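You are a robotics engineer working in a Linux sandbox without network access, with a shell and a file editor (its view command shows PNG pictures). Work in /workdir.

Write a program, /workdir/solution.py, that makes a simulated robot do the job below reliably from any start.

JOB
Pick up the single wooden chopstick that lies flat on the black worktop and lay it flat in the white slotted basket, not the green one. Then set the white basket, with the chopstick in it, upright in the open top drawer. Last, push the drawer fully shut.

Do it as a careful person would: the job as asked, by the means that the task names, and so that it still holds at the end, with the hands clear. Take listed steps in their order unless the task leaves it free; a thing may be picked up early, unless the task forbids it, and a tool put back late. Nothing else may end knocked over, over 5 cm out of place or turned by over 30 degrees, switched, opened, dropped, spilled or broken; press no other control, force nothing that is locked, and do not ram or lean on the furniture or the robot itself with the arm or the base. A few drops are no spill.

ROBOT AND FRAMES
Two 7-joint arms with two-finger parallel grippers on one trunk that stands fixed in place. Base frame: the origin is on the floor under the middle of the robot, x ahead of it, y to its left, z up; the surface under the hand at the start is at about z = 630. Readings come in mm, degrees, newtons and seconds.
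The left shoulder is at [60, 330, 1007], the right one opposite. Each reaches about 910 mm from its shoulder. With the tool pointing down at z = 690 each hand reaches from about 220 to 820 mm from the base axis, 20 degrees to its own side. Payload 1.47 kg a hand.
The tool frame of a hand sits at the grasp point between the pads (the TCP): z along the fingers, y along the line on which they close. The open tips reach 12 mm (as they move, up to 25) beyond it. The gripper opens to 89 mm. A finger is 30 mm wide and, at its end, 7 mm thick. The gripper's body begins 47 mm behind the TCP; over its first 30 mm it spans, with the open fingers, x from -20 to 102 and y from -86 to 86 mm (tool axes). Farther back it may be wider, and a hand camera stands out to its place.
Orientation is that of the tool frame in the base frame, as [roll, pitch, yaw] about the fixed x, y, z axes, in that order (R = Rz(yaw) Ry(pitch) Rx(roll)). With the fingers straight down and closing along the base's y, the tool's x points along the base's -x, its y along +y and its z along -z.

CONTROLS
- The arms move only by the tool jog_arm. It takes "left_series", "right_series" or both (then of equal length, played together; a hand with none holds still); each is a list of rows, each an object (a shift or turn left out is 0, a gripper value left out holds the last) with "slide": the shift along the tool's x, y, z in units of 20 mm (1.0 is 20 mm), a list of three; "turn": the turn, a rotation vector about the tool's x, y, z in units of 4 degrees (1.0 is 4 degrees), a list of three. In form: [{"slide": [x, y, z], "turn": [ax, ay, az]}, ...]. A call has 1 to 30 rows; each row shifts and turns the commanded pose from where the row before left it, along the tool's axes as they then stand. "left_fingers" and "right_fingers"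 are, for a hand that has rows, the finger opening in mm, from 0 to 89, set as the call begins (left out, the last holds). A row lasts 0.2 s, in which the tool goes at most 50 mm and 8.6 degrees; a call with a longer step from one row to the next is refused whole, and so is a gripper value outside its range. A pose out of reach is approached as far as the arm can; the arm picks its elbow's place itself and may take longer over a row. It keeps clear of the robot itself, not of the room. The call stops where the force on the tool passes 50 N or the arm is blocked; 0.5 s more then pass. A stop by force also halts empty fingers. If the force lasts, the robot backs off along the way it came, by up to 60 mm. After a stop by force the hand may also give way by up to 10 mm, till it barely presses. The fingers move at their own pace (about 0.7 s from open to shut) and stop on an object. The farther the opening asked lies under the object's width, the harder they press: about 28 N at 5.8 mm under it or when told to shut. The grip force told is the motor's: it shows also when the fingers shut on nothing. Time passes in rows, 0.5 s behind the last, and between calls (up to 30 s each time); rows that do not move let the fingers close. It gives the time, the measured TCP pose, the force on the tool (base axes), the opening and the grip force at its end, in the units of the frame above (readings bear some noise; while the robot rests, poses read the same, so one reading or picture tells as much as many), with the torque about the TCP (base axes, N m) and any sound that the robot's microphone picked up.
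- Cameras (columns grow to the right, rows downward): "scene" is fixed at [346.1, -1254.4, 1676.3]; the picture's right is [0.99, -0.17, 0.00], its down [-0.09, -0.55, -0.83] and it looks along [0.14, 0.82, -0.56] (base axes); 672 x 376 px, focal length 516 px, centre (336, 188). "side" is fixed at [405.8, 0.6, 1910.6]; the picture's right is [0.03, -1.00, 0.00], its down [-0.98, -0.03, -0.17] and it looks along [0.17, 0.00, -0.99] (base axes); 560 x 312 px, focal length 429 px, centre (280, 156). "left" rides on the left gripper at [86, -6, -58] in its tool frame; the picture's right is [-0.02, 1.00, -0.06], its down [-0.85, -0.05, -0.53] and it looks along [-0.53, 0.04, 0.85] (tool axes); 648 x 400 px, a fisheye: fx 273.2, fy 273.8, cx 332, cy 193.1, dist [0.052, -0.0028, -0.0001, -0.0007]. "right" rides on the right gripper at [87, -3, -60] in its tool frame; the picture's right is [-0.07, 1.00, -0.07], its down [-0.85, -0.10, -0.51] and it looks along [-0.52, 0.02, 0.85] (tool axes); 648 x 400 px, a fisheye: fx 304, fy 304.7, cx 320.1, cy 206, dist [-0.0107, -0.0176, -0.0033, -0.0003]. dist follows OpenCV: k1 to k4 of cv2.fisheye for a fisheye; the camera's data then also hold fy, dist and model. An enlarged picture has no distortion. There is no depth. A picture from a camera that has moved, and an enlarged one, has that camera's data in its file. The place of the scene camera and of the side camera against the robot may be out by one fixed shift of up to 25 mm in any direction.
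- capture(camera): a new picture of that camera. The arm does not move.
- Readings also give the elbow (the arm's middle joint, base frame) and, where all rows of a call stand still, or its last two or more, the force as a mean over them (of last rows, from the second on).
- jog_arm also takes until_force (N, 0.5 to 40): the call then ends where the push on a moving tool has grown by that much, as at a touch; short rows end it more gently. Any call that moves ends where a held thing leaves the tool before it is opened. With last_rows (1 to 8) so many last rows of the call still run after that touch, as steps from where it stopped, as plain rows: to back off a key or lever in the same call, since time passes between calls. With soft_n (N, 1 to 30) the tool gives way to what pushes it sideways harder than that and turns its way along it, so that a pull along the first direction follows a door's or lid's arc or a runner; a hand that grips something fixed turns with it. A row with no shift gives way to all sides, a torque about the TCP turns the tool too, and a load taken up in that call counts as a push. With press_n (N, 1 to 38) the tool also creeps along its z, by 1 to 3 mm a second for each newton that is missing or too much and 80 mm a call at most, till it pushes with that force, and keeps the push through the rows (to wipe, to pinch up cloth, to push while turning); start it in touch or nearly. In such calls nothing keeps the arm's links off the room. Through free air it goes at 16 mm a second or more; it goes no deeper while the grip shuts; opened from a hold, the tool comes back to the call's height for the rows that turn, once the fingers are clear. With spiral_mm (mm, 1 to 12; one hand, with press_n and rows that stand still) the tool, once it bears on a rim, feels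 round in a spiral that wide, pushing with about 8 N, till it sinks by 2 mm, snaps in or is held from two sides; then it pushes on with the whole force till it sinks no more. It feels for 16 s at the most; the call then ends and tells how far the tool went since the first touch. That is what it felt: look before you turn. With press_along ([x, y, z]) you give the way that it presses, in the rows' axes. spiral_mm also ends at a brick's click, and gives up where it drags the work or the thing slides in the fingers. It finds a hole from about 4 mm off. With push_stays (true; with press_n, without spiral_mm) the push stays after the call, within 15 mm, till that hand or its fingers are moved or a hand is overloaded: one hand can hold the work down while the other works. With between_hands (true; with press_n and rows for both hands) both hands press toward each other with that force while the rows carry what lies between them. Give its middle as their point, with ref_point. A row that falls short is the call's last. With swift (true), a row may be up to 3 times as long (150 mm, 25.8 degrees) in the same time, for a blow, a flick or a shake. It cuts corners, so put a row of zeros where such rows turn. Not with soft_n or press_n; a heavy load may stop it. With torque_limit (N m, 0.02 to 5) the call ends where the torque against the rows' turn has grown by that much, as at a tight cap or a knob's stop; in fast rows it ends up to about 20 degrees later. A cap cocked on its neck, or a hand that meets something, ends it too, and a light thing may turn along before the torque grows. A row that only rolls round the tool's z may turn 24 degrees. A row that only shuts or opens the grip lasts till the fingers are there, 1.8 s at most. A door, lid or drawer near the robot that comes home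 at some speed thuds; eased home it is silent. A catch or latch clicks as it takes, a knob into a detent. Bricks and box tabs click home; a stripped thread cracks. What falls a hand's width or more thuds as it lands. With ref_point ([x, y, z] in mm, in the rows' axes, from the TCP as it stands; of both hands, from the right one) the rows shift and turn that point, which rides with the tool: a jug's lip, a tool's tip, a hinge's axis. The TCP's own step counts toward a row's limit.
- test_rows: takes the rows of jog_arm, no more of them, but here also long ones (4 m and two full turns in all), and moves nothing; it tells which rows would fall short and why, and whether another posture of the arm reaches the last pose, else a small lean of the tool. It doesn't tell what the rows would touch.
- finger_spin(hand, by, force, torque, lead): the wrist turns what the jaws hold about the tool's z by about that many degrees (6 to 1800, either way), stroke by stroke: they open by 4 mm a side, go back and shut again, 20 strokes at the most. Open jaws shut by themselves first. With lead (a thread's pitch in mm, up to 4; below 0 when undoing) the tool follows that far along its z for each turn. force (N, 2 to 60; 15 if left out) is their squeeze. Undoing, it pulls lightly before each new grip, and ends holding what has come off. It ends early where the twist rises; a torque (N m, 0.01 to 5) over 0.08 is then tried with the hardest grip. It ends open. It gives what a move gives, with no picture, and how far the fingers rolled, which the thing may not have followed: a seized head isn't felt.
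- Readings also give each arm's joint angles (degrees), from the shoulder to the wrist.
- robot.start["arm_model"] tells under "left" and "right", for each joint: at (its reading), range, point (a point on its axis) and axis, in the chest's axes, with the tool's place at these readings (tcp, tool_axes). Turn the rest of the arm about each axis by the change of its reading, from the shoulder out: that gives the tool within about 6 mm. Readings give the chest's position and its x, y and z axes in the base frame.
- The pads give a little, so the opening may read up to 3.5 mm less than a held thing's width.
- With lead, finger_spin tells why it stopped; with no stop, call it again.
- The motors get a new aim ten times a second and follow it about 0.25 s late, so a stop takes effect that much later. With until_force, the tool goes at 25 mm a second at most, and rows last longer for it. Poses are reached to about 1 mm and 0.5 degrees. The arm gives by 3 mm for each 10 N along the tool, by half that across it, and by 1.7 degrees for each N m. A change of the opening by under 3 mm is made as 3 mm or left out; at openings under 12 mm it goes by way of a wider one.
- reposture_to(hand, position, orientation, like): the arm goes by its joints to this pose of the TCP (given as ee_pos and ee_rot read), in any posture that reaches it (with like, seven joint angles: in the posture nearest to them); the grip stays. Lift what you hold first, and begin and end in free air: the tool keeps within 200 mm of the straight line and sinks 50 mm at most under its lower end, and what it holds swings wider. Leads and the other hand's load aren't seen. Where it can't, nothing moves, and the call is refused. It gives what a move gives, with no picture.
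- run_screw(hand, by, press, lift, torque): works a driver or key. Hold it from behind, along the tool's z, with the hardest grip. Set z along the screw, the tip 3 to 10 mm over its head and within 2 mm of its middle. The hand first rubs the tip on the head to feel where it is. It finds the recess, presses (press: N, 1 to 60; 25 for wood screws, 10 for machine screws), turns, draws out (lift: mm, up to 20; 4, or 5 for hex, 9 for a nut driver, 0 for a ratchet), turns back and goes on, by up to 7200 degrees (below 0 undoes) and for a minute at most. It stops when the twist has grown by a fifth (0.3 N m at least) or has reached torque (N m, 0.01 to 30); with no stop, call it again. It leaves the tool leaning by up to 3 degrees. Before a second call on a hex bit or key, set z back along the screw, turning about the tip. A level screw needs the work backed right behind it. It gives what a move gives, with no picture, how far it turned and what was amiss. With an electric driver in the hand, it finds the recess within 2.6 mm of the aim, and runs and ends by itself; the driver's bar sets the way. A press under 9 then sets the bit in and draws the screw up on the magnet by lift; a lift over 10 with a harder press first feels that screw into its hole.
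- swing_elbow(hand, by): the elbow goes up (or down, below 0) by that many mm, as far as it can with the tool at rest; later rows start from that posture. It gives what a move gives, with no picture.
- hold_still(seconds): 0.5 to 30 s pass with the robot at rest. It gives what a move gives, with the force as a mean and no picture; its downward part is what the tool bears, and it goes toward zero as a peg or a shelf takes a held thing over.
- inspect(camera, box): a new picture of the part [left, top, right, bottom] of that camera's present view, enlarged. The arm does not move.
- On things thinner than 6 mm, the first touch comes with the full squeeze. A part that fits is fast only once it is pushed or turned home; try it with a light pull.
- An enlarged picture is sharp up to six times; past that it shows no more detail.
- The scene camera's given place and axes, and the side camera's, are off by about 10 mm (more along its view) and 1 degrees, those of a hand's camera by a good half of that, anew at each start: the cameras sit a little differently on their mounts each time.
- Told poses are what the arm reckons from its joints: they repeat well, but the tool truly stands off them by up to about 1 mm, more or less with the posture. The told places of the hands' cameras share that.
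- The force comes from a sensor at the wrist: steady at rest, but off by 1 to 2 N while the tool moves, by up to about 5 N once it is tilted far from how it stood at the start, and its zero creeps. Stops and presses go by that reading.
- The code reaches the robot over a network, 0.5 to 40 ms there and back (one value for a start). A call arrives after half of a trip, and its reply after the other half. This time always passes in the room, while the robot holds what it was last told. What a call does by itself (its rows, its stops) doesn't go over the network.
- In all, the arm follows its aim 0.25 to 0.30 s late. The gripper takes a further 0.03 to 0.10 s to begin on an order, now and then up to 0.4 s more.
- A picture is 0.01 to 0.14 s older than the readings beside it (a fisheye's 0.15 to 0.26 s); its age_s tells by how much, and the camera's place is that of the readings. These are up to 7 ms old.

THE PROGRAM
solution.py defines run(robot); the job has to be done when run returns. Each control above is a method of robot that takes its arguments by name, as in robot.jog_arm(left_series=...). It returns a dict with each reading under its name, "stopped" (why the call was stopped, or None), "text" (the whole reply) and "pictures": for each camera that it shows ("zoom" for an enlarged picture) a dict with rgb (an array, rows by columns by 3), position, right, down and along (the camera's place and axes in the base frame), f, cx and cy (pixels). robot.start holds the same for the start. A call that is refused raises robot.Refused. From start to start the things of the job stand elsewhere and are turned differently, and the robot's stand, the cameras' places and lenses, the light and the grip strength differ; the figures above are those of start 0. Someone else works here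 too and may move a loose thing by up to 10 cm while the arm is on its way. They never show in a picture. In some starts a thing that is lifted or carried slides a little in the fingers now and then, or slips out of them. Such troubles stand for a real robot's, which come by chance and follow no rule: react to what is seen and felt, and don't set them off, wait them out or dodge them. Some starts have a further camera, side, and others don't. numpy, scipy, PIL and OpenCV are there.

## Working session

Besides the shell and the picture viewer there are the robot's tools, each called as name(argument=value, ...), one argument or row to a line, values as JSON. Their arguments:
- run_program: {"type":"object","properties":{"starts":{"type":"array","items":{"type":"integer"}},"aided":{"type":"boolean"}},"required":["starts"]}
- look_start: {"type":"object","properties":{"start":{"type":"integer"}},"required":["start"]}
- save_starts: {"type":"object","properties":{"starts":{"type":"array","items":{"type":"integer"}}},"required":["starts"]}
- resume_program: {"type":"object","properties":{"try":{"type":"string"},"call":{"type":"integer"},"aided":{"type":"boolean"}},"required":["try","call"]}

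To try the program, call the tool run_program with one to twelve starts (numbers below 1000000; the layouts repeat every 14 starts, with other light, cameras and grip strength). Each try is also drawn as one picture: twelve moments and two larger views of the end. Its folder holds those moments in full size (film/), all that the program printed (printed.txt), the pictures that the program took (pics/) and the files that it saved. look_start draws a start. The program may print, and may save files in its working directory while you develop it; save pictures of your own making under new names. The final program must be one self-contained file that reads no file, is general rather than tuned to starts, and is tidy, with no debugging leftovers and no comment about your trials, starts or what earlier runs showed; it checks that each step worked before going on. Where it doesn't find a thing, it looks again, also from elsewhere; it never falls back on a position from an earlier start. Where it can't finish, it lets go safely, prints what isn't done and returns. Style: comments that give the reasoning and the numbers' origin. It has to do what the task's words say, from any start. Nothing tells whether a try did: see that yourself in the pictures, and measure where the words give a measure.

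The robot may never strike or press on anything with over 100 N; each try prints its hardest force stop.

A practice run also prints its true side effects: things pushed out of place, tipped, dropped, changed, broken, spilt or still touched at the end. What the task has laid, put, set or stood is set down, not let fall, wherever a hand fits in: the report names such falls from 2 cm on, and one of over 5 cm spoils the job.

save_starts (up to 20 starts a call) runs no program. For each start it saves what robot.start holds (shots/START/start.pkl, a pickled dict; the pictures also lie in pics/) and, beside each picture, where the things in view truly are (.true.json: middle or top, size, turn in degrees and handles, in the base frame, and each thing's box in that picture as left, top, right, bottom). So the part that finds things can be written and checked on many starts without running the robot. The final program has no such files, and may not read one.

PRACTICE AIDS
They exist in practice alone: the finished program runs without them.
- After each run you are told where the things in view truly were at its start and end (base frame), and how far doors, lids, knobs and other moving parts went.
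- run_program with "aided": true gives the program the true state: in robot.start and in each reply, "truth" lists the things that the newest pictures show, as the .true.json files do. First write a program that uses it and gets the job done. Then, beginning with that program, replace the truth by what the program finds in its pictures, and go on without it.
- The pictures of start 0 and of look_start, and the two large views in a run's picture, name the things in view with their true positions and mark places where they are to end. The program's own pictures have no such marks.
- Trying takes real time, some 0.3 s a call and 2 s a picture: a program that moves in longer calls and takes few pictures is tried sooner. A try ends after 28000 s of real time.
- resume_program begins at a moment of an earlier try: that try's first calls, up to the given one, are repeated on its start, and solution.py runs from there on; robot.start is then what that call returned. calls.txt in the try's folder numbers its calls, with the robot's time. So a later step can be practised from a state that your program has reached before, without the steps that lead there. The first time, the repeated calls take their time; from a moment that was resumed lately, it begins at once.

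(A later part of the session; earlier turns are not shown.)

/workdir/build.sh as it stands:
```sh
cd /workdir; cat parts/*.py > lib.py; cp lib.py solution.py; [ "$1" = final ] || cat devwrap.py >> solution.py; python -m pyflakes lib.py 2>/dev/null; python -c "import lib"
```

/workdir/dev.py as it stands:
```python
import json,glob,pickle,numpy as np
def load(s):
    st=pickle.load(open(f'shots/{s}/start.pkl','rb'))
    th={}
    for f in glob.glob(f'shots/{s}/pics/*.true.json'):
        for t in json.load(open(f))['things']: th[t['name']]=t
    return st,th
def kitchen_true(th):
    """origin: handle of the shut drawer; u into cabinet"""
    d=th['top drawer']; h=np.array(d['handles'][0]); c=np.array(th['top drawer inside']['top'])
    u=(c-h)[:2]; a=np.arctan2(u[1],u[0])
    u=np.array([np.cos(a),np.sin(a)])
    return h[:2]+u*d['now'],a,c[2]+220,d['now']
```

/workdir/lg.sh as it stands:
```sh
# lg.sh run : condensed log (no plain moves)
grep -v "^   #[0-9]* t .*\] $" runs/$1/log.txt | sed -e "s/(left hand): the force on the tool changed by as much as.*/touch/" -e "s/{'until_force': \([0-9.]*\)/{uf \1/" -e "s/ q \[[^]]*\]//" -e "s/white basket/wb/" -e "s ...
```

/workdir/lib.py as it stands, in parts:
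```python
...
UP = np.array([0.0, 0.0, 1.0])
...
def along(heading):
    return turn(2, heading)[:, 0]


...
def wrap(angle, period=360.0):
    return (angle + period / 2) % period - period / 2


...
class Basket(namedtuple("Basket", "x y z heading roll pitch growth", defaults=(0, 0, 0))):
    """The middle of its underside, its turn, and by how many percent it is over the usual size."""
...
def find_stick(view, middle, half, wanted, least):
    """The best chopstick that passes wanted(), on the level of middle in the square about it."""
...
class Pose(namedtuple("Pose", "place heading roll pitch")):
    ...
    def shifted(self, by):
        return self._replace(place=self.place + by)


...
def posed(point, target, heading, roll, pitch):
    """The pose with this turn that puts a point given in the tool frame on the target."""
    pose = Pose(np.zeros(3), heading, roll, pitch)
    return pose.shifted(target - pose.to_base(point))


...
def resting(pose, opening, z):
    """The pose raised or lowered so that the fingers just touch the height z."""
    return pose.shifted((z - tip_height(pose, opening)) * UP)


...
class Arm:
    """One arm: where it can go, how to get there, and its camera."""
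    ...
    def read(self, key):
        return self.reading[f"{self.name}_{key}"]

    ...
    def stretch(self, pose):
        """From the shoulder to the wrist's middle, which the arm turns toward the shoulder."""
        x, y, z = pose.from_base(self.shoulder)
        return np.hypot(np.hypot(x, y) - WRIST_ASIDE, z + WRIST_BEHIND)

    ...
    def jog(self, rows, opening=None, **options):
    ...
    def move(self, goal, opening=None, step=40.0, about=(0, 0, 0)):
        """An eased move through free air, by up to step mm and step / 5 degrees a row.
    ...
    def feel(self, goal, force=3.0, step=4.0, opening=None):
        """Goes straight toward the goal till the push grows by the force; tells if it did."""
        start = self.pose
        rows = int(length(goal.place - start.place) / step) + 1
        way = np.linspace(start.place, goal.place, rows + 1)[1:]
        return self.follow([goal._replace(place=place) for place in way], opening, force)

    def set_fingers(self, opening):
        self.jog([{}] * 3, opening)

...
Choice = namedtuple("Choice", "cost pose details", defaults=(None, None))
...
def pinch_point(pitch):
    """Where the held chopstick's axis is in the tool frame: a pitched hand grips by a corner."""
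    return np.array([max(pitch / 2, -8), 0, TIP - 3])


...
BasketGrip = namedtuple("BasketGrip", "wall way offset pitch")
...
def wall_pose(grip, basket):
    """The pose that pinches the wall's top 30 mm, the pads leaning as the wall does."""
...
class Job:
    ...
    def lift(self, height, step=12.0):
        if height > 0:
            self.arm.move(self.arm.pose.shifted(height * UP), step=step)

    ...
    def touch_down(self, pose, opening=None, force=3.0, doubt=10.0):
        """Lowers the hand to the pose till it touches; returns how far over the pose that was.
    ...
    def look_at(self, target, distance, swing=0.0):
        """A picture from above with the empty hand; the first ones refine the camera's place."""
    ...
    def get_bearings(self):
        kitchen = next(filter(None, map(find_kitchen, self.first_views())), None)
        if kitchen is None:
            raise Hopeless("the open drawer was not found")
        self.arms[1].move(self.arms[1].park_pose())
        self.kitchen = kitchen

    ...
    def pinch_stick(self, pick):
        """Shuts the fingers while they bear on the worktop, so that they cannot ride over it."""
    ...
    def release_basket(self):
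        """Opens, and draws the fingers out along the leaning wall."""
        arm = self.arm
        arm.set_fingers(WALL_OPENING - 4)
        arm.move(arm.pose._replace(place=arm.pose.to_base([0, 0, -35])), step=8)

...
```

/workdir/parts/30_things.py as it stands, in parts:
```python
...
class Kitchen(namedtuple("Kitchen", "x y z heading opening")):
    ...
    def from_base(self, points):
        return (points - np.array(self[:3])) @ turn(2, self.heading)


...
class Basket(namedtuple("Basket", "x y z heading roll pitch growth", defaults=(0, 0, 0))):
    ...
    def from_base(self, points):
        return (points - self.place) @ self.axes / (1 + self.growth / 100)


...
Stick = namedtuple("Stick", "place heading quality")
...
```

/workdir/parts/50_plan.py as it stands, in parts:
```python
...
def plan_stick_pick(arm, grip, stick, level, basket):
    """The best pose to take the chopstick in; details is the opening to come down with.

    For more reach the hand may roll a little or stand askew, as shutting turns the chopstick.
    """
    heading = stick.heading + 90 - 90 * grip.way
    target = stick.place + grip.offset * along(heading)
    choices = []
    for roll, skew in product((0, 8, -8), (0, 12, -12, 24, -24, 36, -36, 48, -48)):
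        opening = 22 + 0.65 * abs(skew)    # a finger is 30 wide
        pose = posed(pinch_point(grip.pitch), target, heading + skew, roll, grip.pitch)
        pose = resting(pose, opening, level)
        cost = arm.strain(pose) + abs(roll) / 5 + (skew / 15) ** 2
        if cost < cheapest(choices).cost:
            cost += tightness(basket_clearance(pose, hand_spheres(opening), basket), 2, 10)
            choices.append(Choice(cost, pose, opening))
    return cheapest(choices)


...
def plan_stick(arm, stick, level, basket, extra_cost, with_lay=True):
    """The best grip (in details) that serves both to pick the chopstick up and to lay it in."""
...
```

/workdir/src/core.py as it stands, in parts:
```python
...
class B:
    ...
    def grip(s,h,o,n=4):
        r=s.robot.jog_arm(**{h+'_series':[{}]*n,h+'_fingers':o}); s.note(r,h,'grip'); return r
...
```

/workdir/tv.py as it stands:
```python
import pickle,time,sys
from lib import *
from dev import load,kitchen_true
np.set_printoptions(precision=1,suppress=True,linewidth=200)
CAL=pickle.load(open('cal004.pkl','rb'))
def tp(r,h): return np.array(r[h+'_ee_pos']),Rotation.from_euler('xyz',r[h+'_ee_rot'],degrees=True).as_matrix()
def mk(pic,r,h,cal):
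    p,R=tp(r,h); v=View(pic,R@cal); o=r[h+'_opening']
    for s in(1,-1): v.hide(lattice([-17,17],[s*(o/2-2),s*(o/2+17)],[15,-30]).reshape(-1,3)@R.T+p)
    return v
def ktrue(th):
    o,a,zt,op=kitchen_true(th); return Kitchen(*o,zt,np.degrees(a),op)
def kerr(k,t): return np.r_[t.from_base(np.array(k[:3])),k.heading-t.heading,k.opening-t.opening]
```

run_program(
  starts=[1,5,6,7,8,10,11,12,13],
  aided=true,
)

```text
start 1: the program ran to its end; ended at 202 s after 94 calls; force stops 0; side effects: none; picture: runs/014_start1/film.png
truly, at the start (base frame, mm): chopstick middle [803.0, 350.0, 845.0], turned 89.0 degrees; white basket top [731.0, 93.0, 845.0], turned -171.0 degrees; slotted basket middle [732.0, 89.0, 865.0], turned -171.0 degrees; top drawer inside top [586.0, -288.0, 621.0], turned -92.0 degrees; top drawer middle [575.0, -288.0, 655.0], slid to 280.0 (shut 0.0, open 420.0)
truly, at the end (base frame, mm): chopstick middle [810.0, -295.0, 629.0], turned 87.0 degrees; slotted basket middle [803.0, -295.0, 645.0], turned 88.0 degrees; top drawer middle [855.0, -297.0, 655.0], slid to -0.0 (shut 0.0, open 420.0)
truly, parts that move: top drawer slides from 0 (shut) to 420 (open) mm: 280 at the start, 0 to 280 on the way, -0 at the end; kitchen scale tare button slides from 0 (shut) to 2 (open) mm: -0 at the start, -0 to -0 on the way, -0 at the end; middle drawer slides from 0 (shut) to 420 (open) mm: 0 at the start, 0 to 0 on the way, 0 at the end
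Trouble: the fingers shut on nothing.
Trouble: the left arm was stopped: stopped in row 4 (left hand): the held thing left the tool; the commanded pose is now the measured one.
Done: the chopstick is in the white basket, and that is in the shut drawer.

start 5: the program ran to its end; ended at 168 s after 74 calls; force stops 0; side effects: none; picture: runs/014_start5/film.png
truly, at the start (base frame, mm): chopstick middle [547.0, 713.0, 849.0], turned -27.0 degrees; white basket top [518.0, 544.0, 849.0], turned -64.0 degrees; slotted basket middle [521.0, 545.0, 869.0], turned -64.0 degrees; top drawer inside top [625.0, 219.0, 625.0], turned -45.0 degrees; top drawer middle [618.0, 211.0, 659.0], slid to 304.4 (shut 0.0, open 420.0)
truly, at the end (base frame, mm): chopstick middle [784.0, 371.0, 633.0], turned -46.0 degrees; slotted basket middle [778.0, 364.0, 649.0], turned -45.0 degrees; top drawer middle [833.0, 426.0, 659.0], slid to -0.0 (shut 0.0, open 420.0)
truly, parts that move: top drawer slides from 0 (shut) to 420 (open) mm: 304.4 at the start, 0 to 304.4 on the way, -0 at the end; kitchen scale tare button slides from 0 (shut) to 2 (open) mm: -0 at the start, -0 to -0 on the way, -0 at the end
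Done: the chopstick is in the white basket, and that is in the shut drawer.

start 6: the program ran to its end; ended at 168 s after 76 calls; force stops 0; side effects: none; picture: runs/014_start6/film.png
truly, at the start (base frame, mm): chopstick middle [754.0, 427.0, 851.0], turned -82.0 degrees; white basket top [792.0, 22.0, 851.0], turned 176.0 degrees; slotted basket middle [791.0, 19.0, 871.0], turned 176.0 degrees; top drawer inside top [646.0, -249.0, 627.0], turned -88.0 degrees; top drawer middle [635.0, -249.0, 661.0], slid to 280.0 (shut 0.0, open 420.0)
truly, at the end (base frame, mm): chopstick middle [808.0, -164.0, 634.0], turned 95.0 degrees; slotted basket middle [798.0, -164.0, 651.0], turned 92.0 degrees; top drawer middle [915.0, -239.0, 661.0], slid to -0.0 (shut 0.0, open 420.0)
truly, parts that move: top drawer slides from 0 (shut) to 420 (open) mm: 280 at the start, 0 to 280 on the way, -0 at the end; kitchen scale tare button slides from 0 (shut) to 2 (open) mm: -0 at the start, -0 to -0 on the way, -0 at the end; middle drawer slides from 0 (shut) to 420 (open) mm: 0 at the start, 0 to 0 on the way, 0 at the end
Done: the chopstick is in the white basket, and that is in the shut drawer.

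start 7: the program ran to its end; ended at 174 s after 73 calls; force stops 0; side effects: none; picture: runs/014_start7/film.png
truly, at the start (base frame, mm): chopstick middle [749.0, 530.0, 860.0], turned 157.0 degrees; white basket top [791.0, 227.0, 860.0], turned -157.0 degrees; slotted basket middle [793.0, 224.0, 881.0], turned -157.0 degrees; top drawer inside top [660.0, -271.0, 637.0], turned -91.0 degrees; top drawer middle [650.0, -271.0, 670.0], slid to 254.6 (shut 0.0, open 420.0)
truly, at the end (base frame, mm): chopstick middle [793.0, -271.0, 644.0], turned 92.0 degrees; slotted basket middle [782.0, -274.0, 660.0], turned 90.0 degrees; top drawer middle [904.0, -274.0, 670.0], slid to -0.0 (shut 0.0, open 420.0)
truly, parts that move: top drawer slides from 0 (shut) to 420 (open) mm: 254.6 at the start, -0 to 254.6 on the way, -0 at the end; kitchen scale tare button slides from 0 (shut) to 2 (open) mm: -0 at the start, -0 to -0 on the way, -0 at the end
Done: the chopstick is in the white basket, and that is in the shut drawer.

start 8: the program ran to its end; ended at 172 s after 79 calls; force stops 0; side effects: none; picture: runs/014_start8/film.png
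truly, at the start (base frame, mm): chopstick middle [708.0, 196.0, 851.0], turned 164.0 degrees; white basket top [652.0, -79.0, 852.0], turned -85.0 degrees; slotted basket middle [656.0, -78.0, 872.0], turned -85.0 degrees; top drawer inside top [535.0, -276.0, 628.0], turned -95.0 degrees; top drawer middle [525.0, -275.0, 662.0], slid to 280.0 (shut 0.0, open 420.0)
truly, at the end (base frame, mm): chopstick middle [775.0, -258.0, 635.0], turned 86.0 degrees; slotted basket middle [765.0, -258.0, 652.0], turned -95.0 degrees; top drawer middle [804.0, -297.0, 662.0], slid to -0.0 (shut 0.0, open 420.0)
truly, parts that move: top drawer slides from 0 (shut) to 420 (open) mm: 280 at the start, 0 to 280 on the way, -0 at the end; kitchen scale tare button slides from 0 (shut) to 2 (open) mm: -0 at the start, -0 to -0 on the way, -0 at the end; middle drawer slides from 0 (shut) to 420 (open) mm: 0 at the start, 0 to 0 on the way, 0 at the end
Done: the chopstick is in the white basket, and that is in the shut drawer.

start 10: the program ran to its end; ended at 192 s after 89 calls; force stops 0; side effects: none; picture: runs/014_start10/film.png
truly, at the start (base frame, mm): chopstick middle [857.0, 317.0, 850.0], turned 178.0 degrees; white basket top [757.0, -104.0, 851.0], turned -32.0 degrees; slotted basket middle [759.0, -101.0, 871.0], turned -32.0 degrees; top drawer inside top [612.0, -300.0, 627.0], turned -89.0 degrees; top drawer middle [601.0, -300.0, 661.0], slid to 269.3 (shut 0.0, open 420.0)
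truly, at the end (base frame, mm): chopstick middle [822.0, -295.0, 634.0], turned 91.0 degrees; slotted basket middle [790.0, -297.0, 651.0], turned -89.0 degrees; top drawer middle [870.0, -295.0, 661.0], slid to -0.0 (shut 0.0, open 420.0)
truly, parts that move: top drawer slides from 0 (shut) to 420 (open) mm: 269.3 at the start, 0 to 269.3 on the way, -0 at the end; kitchen scale tare button slides from 0 (shut) to 2 (open) mm: -0 at the start, -0 to -0 on the way, -0 at the end
Trouble: the left arm was stopped: stopped in row 7 (left hand): the held thing left the tool; the commanded pose is now the measured one.
Done: the chopstick is in the white basket, and that is in the shut drawer.

start 11: the program ran to its end; ended at 163 s after 72 calls; force stops 0; side effects: none; picture: runs/014_start11/film.png
truly, at the start (base frame, mm): chopstick middle [763.0, 504.0, 845.0], turned -16.0 degrees; white basket top [749.0, -95.0, 845.0], turned -52.0 degrees; slotted basket middle [752.0, -92.0, 865.0], turned -52.0 degrees; top drawer inside top [594.0, -323.0, 621.0], turned -91.0 degrees; top drawer middle [583.0, -323.0, 655.0], slid to 280.0 (shut 0.0, open 420.0)
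truly, at the end (base frame, mm): chopstick middle [821.0, -329.0, 629.0], turned -91.0 degrees; slotted basket middle [815.0, -329.0, 645.0], turned -91.0 degrees; top drawer middle [863.0, -328.0, 655.0], slid to -0.0 (shut 0.0, open 420.0)
truly, parts that move: top drawer slides from 0 (shut) to 420 (open) mm: 280 at the start, -0 to 280 on the way, -0 at the end; kitchen scale tare button slides from 0 (shut) to 2 (open) mm: -0 at the start, -0 to -0 on the way, -0 at the end; middle drawer slides from 0 (shut) to 420 (open) mm: 0 at the start, 0 to 0 on the way, 0 at the end
Done: the chopstick is in the white basket, and that is in the shut drawer.

start 12: the program ran to its end; ended at 267 s after 138 calls; force stops 0; side effects: none; picture: runs/014_start12/film.png
truly, at the start (base frame, mm): chopstick middle [850.0, 308.0, 855.0], turned 81.0 degrees; white basket top [768.0, 29.0, 855.0], turned 66.0 degrees; slotted basket middle [765.0, 31.0, 875.0], turned 66.0 degrees; top drawer inside top [603.0, -305.0, 631.0], turned -90.0 degrees; top drawer middle [593.0, -305.0, 665.0], slid to 261.6 (shut 0.0, open 420.0)
truly, at the end (base frame, mm): chopstick middle [762.0, -301.0, 638.0], turned -87.0 degrees; slotted basket middle [749.0, -304.0, 655.0], turned -90.0 degrees; top drawer middle [854.0, -307.0, 665.0], slid to -0.0 (shut 0.0, open 420.0)
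truly, parts that move: top drawer slides from 0 (shut) to 420 (open) mm: 261.6 at the start, 0 to 261.6 on the way, -0 at the end; kitchen scale tare button slides from 0 (shut) to 2 (open) mm: -0 at the start, -0 to -0 on the way, -0 at the end
Trouble: the fingers shut on nothing.
Trouble: the left arm was stopped: stopped in row 4 (left hand): the held thing left the tool; the commanded pose is now the measured one.
Done: the chopstick is in the white basket, and that is in the shut drawer.

start 13: the program ran to its end; ended at 173 s after 75 calls; force stops 0; side effects: none; picture: runs/014_start13/film.png
truly, at the start (base frame, mm): chopstick middle [732.0, 389.0, 844.0], turned -57.0 degrees; white basket top [691.0, 204.0, 845.0], turned 171.0 degrees; slotted basket middle [690.0, 200.0, 865.0], turned 171.0 degrees; top drawer inside top [549.0, -307.0, 621.0], turned -88.0 degrees; top drawer middle [539.0, -307.0, 655.0], slid to 297.9 (shut 0.0, open 420.0)
truly, at the end (base frame, mm): chopstick middle [798.0, -227.0, 628.0], turned 92.0 degrees; slotted basket middle [783.0, -225.0, 645.0], turned 91.0 degrees; top drawer middle [836.0, -298.0, 655.0], slid to -0.0 (shut 0.0, open 420.0)
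truly, parts that move: top drawer slides from 0 (shut) to 420 (open) mm: 297.9 at the start, 0 to 297.9 on the way, -0 at the end; kitchen scale tare button slides from 0 (shut) to 2 (open) mm: -0 at the start, -0 to -0 on the way, -0 at the end
Done: the chopstick is in the white basket, and that is in the shut drawer.
```

```bash
cd /workdir; mkdir -p keep; cp -r parts keep/parts_014; for s in 1 12; do echo == $s; grep -B9 -A1 -E "pinch_stick" runs/014_start$s/log.txt | grep -v "find_stick\|PIC" | sed -e "s/{'stopped.*/STOP/" -e "s/'until_force'/uf/" -e "s/'left_fingers'/f/" -e "s/ q \[[^]]*\]//" | cut -c1-120 | grep -v "uf: 3.0[^S]*$"; grep hover_over_stick runs/014_start$s/log.txt; done; echo == 10; grep -B7 -A7 "held thing" runs/014_start10/log.txt | cut -c1-140 | head -16
```

```text
== 1
   #11 t 31.9 l 30 {uf: 3.0, f: 29.8} [802.5 350.2 870.2] F [-0.8 -0.3  0.7] o 29.9 STOP
touch_down -> 2.02
   #12 t 32.8 l 2  [802.6 350.3 870.2] F [-0.5 -0.6  0.4] o 29.9 
   #13 t 34.2 l 3 {f: 16.0} [802.5 350.3 870.2] F [-0.5 -0.1  0.2] o 16.0 
   #14 t 35.8 l 11 {uf: 3.0} [802.5 350.  869.6] F [-1.2 -0.4  1.3] o 16.0 STOP
touch_down -> 0.07
   #16 t 38.1 l 3 {f: 0.0} [803.  350.2 872.5] F [-1.4 -0.5  5.6] o 0.00 
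pinch_stick FAILED the fingers shut on nothing
go_on FAILED the fingers shut on nothing
--
   #27 t 60.7 l 20 {uf: 3.0, f: 29.8} [804.1 348.4 871.5] F [-0.4  0.1  1.1] o 29.9 STOP
touch_down -> -0.10
   #28 t 61.7 l 2  [804.1 348.4 871.5] F [-0.2  0.   0.3] o 29.9 
   #29 t 63.0 l 3 {f: 16.0} [804.1 348.4 871.5] F [-0.1  0.   0.2] o 16.0 
   #30 t 64.5 l 11 {uf: 3.0} [804.5 348.5 870.9] F [-0.5  0.   1. ] o 16.0 STOP
touch_down -> 0.09
   #32 t 66.6 l 3 {f: 0.0} [804.4 348.4 870.5] F [-0.7 -0.3  2.2] o 6.5 
pinch_stick -> None 840.3 6.5
   #33 t 69.3 l 11  [804.  349.1 939.7] F [-0.5 -0.5 -0.3] o 6.5 
hover_over_stick -> (StickGrip(-10,-1,0),Choice(4.0,Pose([801.7 349.1 868.2],280.0,8,-10),29.8))
hover_over_stick -> (StickGrip(-20,-1,0),Choice(3.5,Pose([804.5 348.7 871.6],285.9,8,-20),29.8))
== 12
   #47 t 92.3 l 21 {uf: 3.0, f: 37.6} [847.8 323.7 883.4] F [-0.6  0.2  0.6] o 37.9 STOP
touch_down -> -0.20
   #48 t 93.3 l 2  [847.9 323.6 883.5] F [-0.6  0.3  0.1] o 37.9 
   #49 t 94.7 l 3 {f: 16.0} [847.9 323.6 883.4] F [-0.4  0.2 -0.2] o 16.0 
   #50 t 96.2 l 11 {uf: 3.0} [848.1 323.6 882.8] F [-0.8 -0.2  0.7] o 16.0 STOP
touch_down -> 0.32
   #52 t 98.3 l 3 {f: 0.0} [848.3 323.1 885.7] F [-0.9 -0.4  4.8] o 0.00 
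pinch_stick FAILED the fingers shut on nothing
go_on FAILED the fingers shut on nothing
--
   #69 t 126.0 l 21 {uf: 3.0, f: 29.8} [819.4 227.  883.2] F [-0.7 -0.4  0.5] o 29.5 STOP
touch_down -> -0.02
   #70 t 127.0 l 2  [819.5 226.9 883.2] F [-0.6 -0.3  0.1] o 29.5 
   #71 t 128.4 l 3 {f: 16.0} [819.5 227.1 883.4] F [-0.4 -0.1 -0.5] o 16.4 
   #72 t 130.0 l 11 {uf: 3.0} [819.4 227.3 882.8] F [-0.2  0.   0.3] o 16.4 STOP
touch_down -> 0.32
   #74 t 132.4 l 3 {f: 0.0} [819.4 227.1 881.7] F [-0.6 -0.2  0.4] o 6.9 
pinch_stick -> None 851.5 6.9
   #75 t 135.2 l 11  [812.5 228.9 951.5] F [-0.3 -0.1 -0.2] o 6.9 
hover_over_stick -> (StickGrip(-28,1,20),Choice(6.0,Pose([847.3 322.  879. ],57.2,-8,-28),37.6))
hover_over_stick -> (StickGrip(-28,1,20),Choice(6.0,Pose([847.5 323.5 883.6],57.2,-8,-28),37.6))
hover_over_stick -> (StickGrip(-28,1,-80),Choice(4.0,Pose([819.6 226.6 883.2],61.6,-8,-28),29.8))
== 10
   #36 t 71.9 l 24 {'left_fingers': 89.0} [641.  -31.8 959. ] F [ 0.1 -0.6 -0.1] o 88.7 q [ 45  40 -21  66  15  68  82] 
   #38 PIC 7 (chopstick,[ 757. -104.  854.],148.0,(850.0,858.0)) (white basket,[ 757. -104.  851.],-32.0,) tilt (0,0)
see_basket -> True Basket(757.4,-103.6,846.9,147.7,0.00,0.00,0.13) q 0.84
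hover_over_basket -> (BasketGrip(0,-1,0,0),Pose([641.1 -30.1 889.6],57.7,-8.3,0))
   #39 t 74.3 l 5 {'left_fingers': 22.0} [640.9 -30.2 934.5] F [ 0.2 -0.3  0.2] o 21.7 q [ 45  40 -21  70  15  64  82] 
   #40 t 77.2 l 12 {'until_force': 3.0} [641.  -30.7 889.3] F [ 0.2 -0.4 -0.1] o 21.7 q [ 45  42 -20  74  16  58  81] 
   #41 t 78.6 l 3 {'left_fingers': 0.0} [641.3 -30.6 889.7] F [-0.1 -0.2  0.1] o 2.90 q [ 45  42 -20  74  16  58  81] 
   #42 t 80.7 l 7  [641.4 -29.8 920.1] F [ 0.  -0.6  0. ] o 0.00 q [ 45  40 -20  72  15  62  82] {'stopped': 'row 7 (left hand): the held th
go_on FAILED the left arm was stopped: stopped in row 7 (left hand): the held thing left the tool; the commanded pose is now the measured on
basket_is_stowed -> False
   #43 t 82.8 l 8  [ 641.4  -29.9 1002.2] F [ 0.  -0.6 -0.3] o 0.00 q [ 43  40 -20  59  14  75  83] 
   #44 t 86.6 l 16 {'left_fingers': 89.0} [ 713.1  192.9 1151.8] F [ 0.3 -1.2  0. ] o 88.7 q [ 25  16 -16  78   6  56  -3] 
   #46 PIC 8 (chopstick,[ 758. -104.  854.],148.0,(849.0,859.0)) (white basket,[ 759. -105.  851.],-32.0,) tilt (0,0)
find_white_basket -> Basket(760.2,-103.6,847.1,147.8,0.00,0.00,0.79) q 0.89
find_stick -> Stick([ 760.6 -105.9  850.4],147.7,0.92)
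   #47 t 91.9 l 13 {'left_fingers': 89.0} [ 720.3  -79.4 1021.2] F [ 0.2 -1.  -0.3] o 88.7 q [36 43 -8 59  6 49 -3] 
```

```bash
cd /workdir; for s in 1 12; do echo == $s; grep -m1 -B12 -A9 "held th" runs/014_start$s/log.txt | sed -e "s/'until_force'/uf/" -e "s/'left_fingers'/f/" -e "s/ q \[[^]]*\]//" | cut -c1-150; done; grep hover_over_basket runs/01[024]_*/log.txt | cut -c6-80
```

```text
== 1
   #9 t 25.4 l 7 {uf: 3.0, f: 29.8} [800.6 348.2 905.2] F [-0.6 -0.2  0.5] o 29.9 
   #10 t 26.8 l 4 {uf: 3.0, f: 29.8} [801.8 349.1 890.6] F [-0.7 -0.5  0.4] o 29.9 
   #11 t 31.9 l 30 {uf: 3.0, f: 29.8} [802.5 350.2 870.2] F [-0.8 -0.3  0.7] o 29.9 {'stopped': 'row 23 (left hand): the force on the tool changed by 
touch_down -> 2.02
   #12 t 32.8 l 2  [802.6 350.3 870.2] F [-0.5 -0.6  0.4] o 29.9 
   #13 t 34.2 l 3 {f: 16.0} [802.5 350.3 870.2] F [-0.5 -0.1  0.2] o 16.0 
   #14 t 35.8 l 11 {uf: 3.0} [802.5 350.  869.6] F [-1.2 -0.4  1.3] o 16.0 {'stopped': 'row 6 (left hand): the force on the tool changed by as much as
touch_down -> 0.07
   #16 t 38.1 l 3 {f: 0.0} [803.  350.2 872.5] F [-1.4 -0.5  5.6] o 0.00 
pinch_stick FAILED the fingers shut on nothing
go_on FAILED the fingers shut on nothing
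basket_is_stowed -> False
   #17 t 39.4 l 12  [801.  350.1 893.8] F [-0.3 -0.2 -0.3] o 0.00 {'stopped': 'row 4 (left hand): the held thing left the tool; the commanded p'}
go_on FAILED the left arm was stopped: stopped in row 4 (left hand): the held thing left the tool; the commanded pose is now the measured one
basket_is_stowed -> False
   #18 t 42.0 l 10  [773.2 347.5 998.2] F [-0.4 -0.1  0.1] o 0.00 
   #19 t 45.7 l 16 {f: 89.0} [ 722.8  196.6 1144.7] F [-0.3 -0.6  0.2] o 88.7 
   #21 PIC 2 (white basket,[731.  93. 845.],-171.0,) tilt (0,0)
camera_shift -> [-6.5  9.   4.5]
find_white_basket -> Basket(733.8,95.5,840.5,8.6,0.00,0.00,0.36) q 0.86
find_stick -> Stick([808.2 353.  843.9],92.2,1.02)
best_arm -> Choice(5.0,Pose([805.  352.2 871.6],284.2,8,-20),StickGrip(-20,-1,0))
== 12
   #45 t 87.5 l 9 {uf: 3.0, f: 37.6} [847.6 323.8 908.4] F [ 0.1  0.  -0.1] o 37.9 
   #46 t 88.7 l 3 {uf: 3.0, f: 37.6} [846.9 323.  893.9] F [-0.2 -0.1  0.1] o 37.9 
   #47 t 92.3 l 21 {uf: 3.0, f: 37.6} [847.8 323.7 883.4] F [-0.6  0.2  0.6] o 37.9 {'stopped': 'row 15 (left hand): the force on the tool changed by 
touch_down -> -0.20
   #48 t 93.3 l 2  [847.9 323.6 883.5] F [-0.6  0.3  0.1] o 37.9 
   #49 t 94.7 l 3 {f: 16.0} [847.9 323.6 883.4] F [-0.4  0.2 -0.2] o 16.0 
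   #50 t 96.2 l 11 {uf: 3.0} [848.1 323.6 882.8] F [-0.8 -0.2  0.7] o 16.0 {'stopped': 'row 5 (left hand): the force on the tool changed by as much as
touch_down -> 0.32
   #52 t 98.3 l 3 {f: 0.0} [848.3 323.1 885.7] F [-0.9 -0.4  4.8] o 0.00 
pinch_stick FAILED the fingers shut on nothing
go_on FAILED the fingers shut on nothing
basket_is_stowed -> False
   #53 t 99.5 l 12  [847.9 323.4 900.4] F [-0.2  0.  -0.1] o 0.00 {'stopped': 'row 4 (left hand): the held thing left the tool; the commanded p'}
go_on FAILED the left arm was stopped: stopped in row 4 (left hand): the held thing left the tool; the commanded pose is now the measured one
basket_is_stowed -> False
   #54 t 102.1 l 10  [ 824.4  326.  1012. ] F [-0.4  0.   0. ] o 0.00 
   #55 t 105.7 l 15 {f: 89.0} [ 709.3  186.1 1155.3] F [ 0.4  0.3 -0.2] o 88.3 
   #57 PIC 9 (white basket,[774.  37. 855.],-1.00,) tilt (0,0)
find_white_basket -> Basket(771.5,37.5,851.6,-0.44,0.00,0.00,0.34) q 0.84
find_stick -> Stick([843.5 309.1 855.1],72.4,1.03)
best_arm -> Choice(6.9,Pose([814.8 231.6 883.2],60.4,-8,-28),StickGrip(-28,1,-80))
   #58 t 112.1 l 16 {f: 89.0} [815.1 232.1 953.5] F [-0.5 -0.1 -0.1] o 88.3 
010_start0/log.txt:hover_over_basket -> (BasketGrip(90,1,0,-20),Pose([652. 
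010_start2/log.txt:hover_over_basket -> (BasketGrip(270,1,0,0),Pose([425.7 
010_start3/log.txt:hover_over_basket -> (BasketGrip(90,1,0,0),Pose([664.3  
012_start6/log.txt:hover_over_basket -> (BasketGrip(0,-1,0,0),Pose([653.9  
012_start9/log.txt:hover_over_basket -> (BasketGrip(270,-1,0,0),Pose([549.4
014_start1/log.txt:hover_over_basket -> (BasketGrip(270,1,0,-20),Pose([730.
014_start10/log.txt:hover_over_basket -> (BasketGrip(0,-1,0,0),Pose([641.1 
014_start10/log.txt:hover_over_basket -> (BasketGrip(0,-1,0,-10),Pose([639.
014_start11/log.txt:hover_over_basket -> (BasketGrip(90,1,-20,-20),Pose([ 6
014_start12/log.txt:hover_over_basket -> (BasketGrip(90,-1,-20,-10),Pose([6
014_start12/log.txt:hover_over_basket -> (BasketGrip(180,-1,0,0),Pose([640.
014_start13/log.txt:hover_over_basket -> (BasketGrip(90,1,0,0),Pose([682.  
014_start5/log.txt:hover_over_basket -> (BasketGrip(270,-1,0,0),Pose([564.7
014_start6/log.txt:hover_over_basket -> (BasketGrip(270,-1,-20,-20),Pose([7
014_start7/log.txt:hover_over_basket -> (BasketGrip(180,-1,0,0),Pose([663.5
014_start8/log.txt:hover_over_basket -> (BasketGrip(90,1,0,0),Pose([601.3 -
```

```bash
cd /workdir; cat > exp3.py <<'E'

def run(robot):
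    L=open('log.txt','w')
    arm=Arm.__new__(Arm); arm.robot=robot; arm.name='left'; arm.side=1; arm.shoulder=np.array([60,330,1007.]); arm.jog([{}])
    job=Job.__new__(Job); job.arm=arm
    def truth():
        r=robot.capture(camera='scene')
        w=[t for t in r['truth'] if t['name']=='white basket']; b=[t for t in r['truth'] if t['name']=='slotted basket' and t['centre'][0]<900]
        return (w[0] if w else None),(b[0] if b else None)
    B=Basket(757.4,-103.6,846.9,147.7)
    for k in range(6):
        w,b=truth()
        if w and k: B=Basket(*w['top'][:2],846.9,wrap(w['yaw']-148,180)+148)
        pose=wall_pose(BasketGrip(0,-1,0,0),B)
        try:
            arm.move(pose.shifted(45*UP),22,step=12); hit=arm.feel(pose); arm.set_fingers(0); o=arm.read('opening')
            for h in ([30],[10,10,10,10])[k%2]:
                job.lift(h,8); b=truth()[1]
                print(k,h,o,arm.read('opening'),arm.read('moment'),b and (b['centre'],b.get('tilt'),b.get('foot_top_z')),file=L,flush=True)
            job.touch_down(pose,doubt=5)
        except Failed as e: print(k,e,file=L,flush=True)
        job.release_basket(); job.lift(30)
E
cat lib.py exp3.py > solution.py
```

```text
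(no output)
```

resume_program(
  try="014_start10",
  call=38,
  aided=true,
)

```text
start 10: the program ran to its end; ended at 182 s after 86 calls; force stops 0; side effects: none; picture: runs/015_start10/film.png
truly, at the start (base frame, mm): chopstick middle [857.0, 317.0, 850.0], turned 178.0 degrees; white basket top [757.0, -104.0, 851.0], turned -32.0 degrees; slotted basket middle [759.0, -101.0, 871.0], turned -32.0 degrees; top drawer inside top [612.0, -300.0, 627.0], turned -89.0 degrees; top drawer middle [601.0, -300.0, 661.0], slid to 269.3 (shut 0.0, open 420.0)
truly, at the end (base frame, mm): chopstick middle [764.0, -108.0, 854.0], turned 148.0 degrees; white basket top [760.0, -107.0, 851.0], turned -32.0 degrees; slotted basket middle [762.0, -104.0, 871.0], turned -32.0 degrees; top drawer inside top [612.0, -300.0, 627.0], turned -89.0 degrees; top drawer middle [601.0, -300.0, 661.0], slid to 269.3 (shut 0.0, open 420.0); chopstick middle [997.0, -175.0, 929.0], turned -89.0 degrees; chopstick middle [1010.0, -172.0, 932.0], turned -88.0 degrees; cutlery holder middle [1014.0, -146.0, 909.0], turned -89.0 degrees; chopstick middle [1005.0, -176.0, 930.0], turned 93.0 degrees; chopstick middle [1015.0, -176.0, 930.0], turned -89.0 degrees; slotted basket middle [992.0, 154.0, 871.0], turned -86.0 degrees; chopstick middle [1026.0, -174.0, 934.0], turned -89.0 degrees; chopstick middle [1019.0, -172.0, 934.0], turned 91.0 degrees; chopstick middle [1037.0, -172.0, 933.0], turned -89.0 degrees; chopstick middle [1031.0, -173.0, 929.0], turned 91.0 degrees
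truly, parts that move: top drawer slides from 0 (shut) to 420 (open) mm: 269.3 at the start, 269.3 to 269.3 on the way, 269.3 at the end
```

```bash
cd /workdir; cat runs/015*/log.txt
```

```text
0 the left arm was stopped: stopped in row 7 (left hand): the held thing left the tool; the commanded pose is now the measured one
1 10 2.9 2.9 [0.13, 0.08, 0.0] ([760.0, -100.0, 879.0], 1, [853.0, 905.0])
1 10 2.9 2.9 [0.1, 0.08, 0.0] ([761.0, -100.0, 890.0], 1, [864.0, 916.0])
1 10 2.9 2.9 [0.07, 0.07, 0.0] ([761.0, -101.0, 899.0], 1, [873.0, 926.0])
1 10 2.9 2.9 [0.12, 0.09, 0.02] ([761.0, -101.0, 909.0], 1, [883.0, 935.0])
2 30 2.9 2.9 [0.11, 0.1, 0.0] ([760.0, -101.0, 899.0], 1, [872.0, 925.0])
3 10 2.9 2.9 [0.1, 0.07, 0.01] ([761.0, -99.0, 877.0], 1, [850.0, 905.0])
3 10 2.9 2.9 [0.1, 0.09, 0.0] ([761.0, -99.0, 889.0], 1, [862.0, 915.0])
3 10 2.9 2.9 [0.08, 0.07, 0.0] ([762.0, -99.0, 898.0], 1, [872.0, 925.0])
3 10 2.9 2.9 [0.11, 0.09, 0.0] ([761.0, -99.0, 909.0], 1, [882.0, 935.0])
4 30 2.9 2.9 [0.1, 0.1, 0.0] ([761.0, -100.0, 898.0], 1, [871.0, 925.0])
5 10 2.9 2.9 [0.13, 0.07, 0.01] ([761.0, -100.0, 875.0], 1, [848.0, 901.0])
5 10 2.9 2.9 [0.13, 0.07, 0.01] ([762.0, -101.0, 885.0], 1, [859.0, 911.0])
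5 10 2.9 2.9 [0.14, 0.11, 0.01] ([762.0, -101.0, 894.0], 1, [868.0, 921.0])
5 10 2.9 2.9 [0.19, 0.04, 0.02] ([762.0, -101.0, 904.0], 1, [878.0, 931.0])
```

```bash
cd /workdir; cat > exp1.py <<'E'

def run(robot):
    L=open('log.txt','w')
    job=Job(robot); job.get_bearings(); arm=job.arm
    def truth():
        for cam in('left','scene'):
            r=robot.capture(camera=cam)
            c=[t for t in r['truth'] if t['name']=='chopstick' and t.get('tilt',0)<35]
            if c: return c[0]
    job.look_at(np.array([417,789,840.]),300)
    C=[(0,0,48),(8,0,24),(8,0,48),(12,0,12),(0,-10,6),(8,-10,6),(0,-20,12),(8,-20,12),(0,-20,24),(12,-20,6),(0,-28,18),(8,-28,18),(0,-28,30),(12,-28,12),(0,-35,24),(8,-35,24),(0,-35,36),(8,-35,36),(12,-35,18),(0,-45,36),(8,-45,36),(0,-45,54),(12,-20,0),(12,-35,0)]
    for roll,pitch,skew in C:
        t=truth()
        c=np.array(t['centre']); hd=wrap(t['yaw']-70,180)+70
        sg=1 if hd<75 else -1
        o=22+0.65*abs(skew)
        pose=resting(posed(pinch_point(pitch),c,hd+sg*skew,sg*roll,pitch),o,840)
        arm.move(pose.shifted(30*UP),o)
        e=job.touch_down(pose,o,doubt=4)
        try:
            job.pinch_stick(Choice(0,pose,o)); p=arm.pose; o2=arm.read('opening'); f=arm.read('force')[2]
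            job.lift(20); t2=truth()
            print((roll,pitch,skew),'early %.1f F %.1f open %.1f %.1f'%(e,f,o2,arm.read('opening')),t2 and (t2['centre'][2],t2.get('foot_top_z'),round(wrap(t2['yaw']-p.heading,180))),file=L,flush=True)
            job.touch_down(p,doubt=3); job.lift(1.5)
        except Failed as x: print((roll,pitch,skew),'FAIL',str(x)[:50],file=L,flush=True)
        arm.set_fingers(16)
        with suppress(Failed): job.lift(40)
        arm.set_fingers(60)
E
cat lib.py exp1.py > solution.py
```

```text
(no output)
```

run_program(
  starts=[4],
  aided=true,
)

```text
start 4: the program crashed; ended at 40 s after 27 calls; force stops 0; side effects: none; picture: runs/016_start4/film.png
truly, at the start (base frame, mm): chopstick middle [417.0, 789.0, 843.0], turned -82.0 degrees; white basket top [678.0, 387.0, 844.0], turned -74.0 degrees; slotted basket middle [681.0, 388.0, 864.0], turned -74.0 degrees; top drawer inside top [695.0, 145.0, 620.0], turned -51.0 degrees; top drawer middle [687.0, 138.0, 654.0], slid to 294.7 (shut 0.0, open 420.0)
truly, at the end (base frame, mm): chopstick middle [415.0, 788.0, 843.0], turned -130.0 degrees; white basket top [678.0, 387.0, 844.0], turned -74.0 degrees; slotted basket middle [681.0, 388.0, 864.0], turned -74.0 degrees; top drawer inside top [695.0, 145.0, 620.0], turned -51.0 degrees; top drawer middle [687.0, 138.0, 654.0], slid to 294.7 (shut 0.0, open 420.0); kitchen scale middle [563.0, 1042.0, 849.0], turned -56.0 degrees; slotted basket middle [732.0, 752.0, 864.0], turned -48.0 degrees; sponge middle [345.0, 1108.0, 856.0]
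truly, parts that move: top drawer slides from 0 (shut) to 420 (open) mm: 294.7 at the start, 294.7 to 294.7 on the way, 294.7 at the end; kitchen scale tare button slides from 0 (shut) to 2 (open) mm: -0 at the start, -0 to -0 on the way, -0 at the end
Traceback (most recent call last):
  File "solution.py", line 1594, in run
    c=np.array(t['centre']); hd=wrap(t['yaw']-70,180)+70
               ~^^^^^^^^^^
TypeError: 'NoneType' object is not subscriptable
```

```bash
cd /workdir; cat runs/016*/log.txt
```

```text
(0, 0, 48) early 0.5 F 1.6 open 6.6 6.6 None
```

```bash
cd /workdir; python - <<'E'
s=open('exp1.py').read()
s=s.replace("        t=truth()\n        c=np.array(t['centre']); hd=wrap(t['yaw']-70,180)+70","        t=find_stick(job.look_at(np.array([417,789,840.]),250),np.array([417,789,840.]),200,lambda s:True,0.5)\n        c=t.place; hd=wrap(t.heading-70,180)+70")
s=s.replace("job.lift(20); t2=truth()","job.lift(20); t2=None").replace("C=[(0,0,48),","C=[")
open('exp1.py','w').write(s)
E
cat lib.py exp1.py > solution.py
```

```text
(no output)
```

run_program(
  starts=[4],
  aided=true,
)

```text
start 4: the program ran to its end; ended at 588 s after 403 calls; force stops 0; side effects: none; picture: runs/017_start4/film.png
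truly, at the start (base frame, mm): chopstick middle [417.0, 789.0, 843.0], turned -82.0 degrees; white basket top [678.0, 387.0, 844.0], turned -74.0 degrees; slotted basket middle [681.0, 388.0, 864.0], turned -74.0 degrees; top drawer inside top [695.0, 145.0, 620.0], turned -51.0 degrees; top drawer middle [687.0, 138.0, 654.0], slid to 294.7 (shut 0.0, open 420.0)
truly, at the end (base frame, mm): chopstick middle [439.0, 791.0, 843.0], turned -99.0 degrees; white basket top [678.0, 387.0, 844.0], turned -74.0 degrees; slotted basket middle [681.0, 388.0, 864.0], turned -74.0 degrees; top drawer inside top [695.0, 145.0, 620.0], turned -51.0 degrees; top drawer middle [687.0, 138.0, 654.0], slid to 294.7 (shut 0.0, open 420.0); kitchen scale tare button middle [522.0, 949.0, 859.0], slid to -0.0 (shut 0.0, open 2.0); kitchen scale middle [563.0, 1042.0, 849.0], turned -56.0 degrees; slotted basket middle [732.0, 752.0, 864.0], turned -48.0 degrees; sponge middle [345.0, 1108.0, 856.0]
truly, parts that move: top drawer slides from 0 (shut) to 420 (open) mm: 294.7 at the start, 294.7 to 294.7 on the way, 294.7 at the end; kitchen scale tare button slides from 0 (shut) to 2 (open) mm: -0 at the start, -0 to -0 on the way, -0 at the end
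```

```bash
cd /workdir; cat runs/017*/log.txt
```

```text
(8, 0, 24) early -0.4 F 1.3 open 6.6 6.6 None
(8, 0, 48) FAIL the fingers shut on nothing
(12, 0, 12) FAIL the fingers shut on nothing
(0, -10, 6) early 0.0 F 2.1 open 6.2 6.2 None
(8, -10, 6) early -0.4 F 1.5 open 5.9 5.9 None
(0, -20, 12) early 0.2 F 2.8 open 6.2 6.2 None
(8, -20, 12) FAIL the fingers shut on nothing
(0, -20, 24) FAIL the fingers shut on nothing
(12, -20, 6) FAIL the fingers shut on nothing
(0, -28, 18) early 0.1 F 3.3 open 6.2 6.2 None
(8, -28, 18) FAIL the fingers shut on nothing
(0, -28, 30) FAIL the fingers shut on nothing
(12, -28, 12) FAIL the fingers shut on nothing
(0, -35, 24) FAIL the fingers shut on nothing
(8, -35, 24) FAIL the fingers shut on nothing
(0, -35, 36) FAIL the fingers shut on nothing
(8, -35, 36) FAIL the fingers shut on nothing
(12, -35, 18) FAIL the fingers shut on nothing
(0, -45, 36) FAIL the fingers shut on nothing
(8, -45, 36) FAIL the fingers shut on nothing
(0, -45, 54) FAIL the fingers shut on nothing
(12, -20, 0) early -0.3 F -0.1 open 6.2 6.2 None
(12, -35, 0) early -0.7 F 0.1 open 6.2 6.2 None
```

```bash
cd /workdir; python - <<'E'
p='parts/50_plan.py'; s=open(p).read()
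s=s.replace('''    For more reach the hand may roll a little or stand askew, as shutting turns the chopstick.
    """''','''    For more reach the hand may roll a little, or else stand askew, as shutting turns the
    chopstick.  With more, or both at once, the fingers' sloping ends would wedge it down.
    """''')
s=s.replace('''    for roll, skew in product((0, 8, -8), (0, 12, -12, 24, -24, 36, -36, 48, -48)):
''','''    most_skew = min(-grip.pitch / 2, 15) if grip.pitch else 36
    for roll, skew in (*product((0, 6, -6, 12, -12), [0]),
                       *product([0], most_skew * np.array([0.5, -0.5, 1, -1]))):
''')
s=s.replace("abs(roll) / 5 + (skew / 15) ** 2","(roll / 8) ** 2 + 2 * (skew / most_skew) ** 2")
open(p,'w').write(s)
E
sh build.sh; cat > t5.py <<'E'
from tv import *
class Rb: pass
def arms(st):
    r=Rb(); r.start=st; Arm.calibrate=lambda s,p:None
    return [Arm(r,h) for h in('left','right')]
if __name__=='__main__':
  rng=np.random.default_rng(0)
  for s in range(14):
    st,th=load(s); K=ktrue(th); A=arms(st); c=th['chopstick']; b=th['white basket']
    B=Basket(*b['top'][:2],K.z,b['yaw']); S=Stick(np.array([*c['centre'][:2],K.z+3.5]),c['yaw'],1)
    a=A[0]; p=plan_stick(a,S,K.z,B,lambda g:0); tag=''
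    if not p.pose: p=plan_stick(a,S,K.z,B,lambda g:0,False); tag='NOLAY'
    n=0;m=0
    for i in range(12):
        S2=S._replace(place=S.place+along(i*30)*90)
        if K.from_base(S2.place)[0]<50: continue
        m+=1; n+=not any(plan_stick(a,S2,K.z,B._replace(x=0),lambda g:0,False).pose for a in A)
    print(s,'S',K.from_base(S.place)[:2].round(),round(wrap(S.heading-K.heading)),'B',K.from_base(B.place)[:2].round(),round(wrap(B.heading-K.heading,180)),tag,'%.1f'%p.cost,p.pose and (tuple(p.details),p.pose.roll,round(wrap(p.pose.heading-S.heading,180)),round(a.stretch(p.pose))),'moved unreachable %d/%d'%(n,m))
E
python t5.py
```

```text
0 S [143. 719.] -23 B [ 88. 430.] 86  2.9 ((0, 1, -80), 0, 0, 589) moved unreachable 0/12
1 S [180. 645.] 91 B [117. 386.] 11  3.9 ((-10, -1, 0), 12, 0, 623) moved unreachable 5/12
2 S [195. 816.] -117 B [132. 489.] 58  0.0 ((0, -1, 0), 0, 0, 558) moved unreachable 0/12
3 S [186. 576.] 30 B [139. 254.] 68  4.4 ((0, 1, -80), 0, 0, 579) moved unreachable 0/12
4 S [164. 674.] -121 B [111. 198.] 67  0.0 ((0, -1, 0), 0, 0, 516) moved unreachable 0/12
5 S [254. 404.] -72 B [114. 305.] 71  0.6 ((0, -1, -20), 0, 0, 563) moved unreachable 0/12
6 S [118. 671.] -84 B [140. 265.] -6  3.5 ((-20, -1, -40), -6, 0, 618) moved unreachable 3/9
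7 S [ 89. 802.] 158 B [135. 499.] 24  1.3 ((-20, -1, 0), 0, 0, 588) moved unreachable 0/7
8 S [120. 484.] 169 B [ 86. 206.] -80  1.3 ((-20, -1, 0), 0, 0, 512) moved unreachable 0/9
9 S [130. 693.] -159 B [125. 409.] -63  0.0 ((0, -1, 0), 0, 0, 491) moved unreachable 0/10
10 S [250. 613.] 177 B [144. 194.] -33  2.7 ((-28, -1, -40), 0, 0, 573) moved unreachable 0/12
11 S [138. 830.] -15 B [136. 231.] -51  2.9 ((-20, 1, -80), 0, 0, 520) moved unreachable 0/11
12 S [245. 615.] 81 B [165. 335.] 66 NOLAY inf None moved unreachable 7/12
13 S [170. 690.] -59 B [124. 506.] -11  0.3 ((0, -1, 0), 0, 0, 608) moved unreachable 0/12
```

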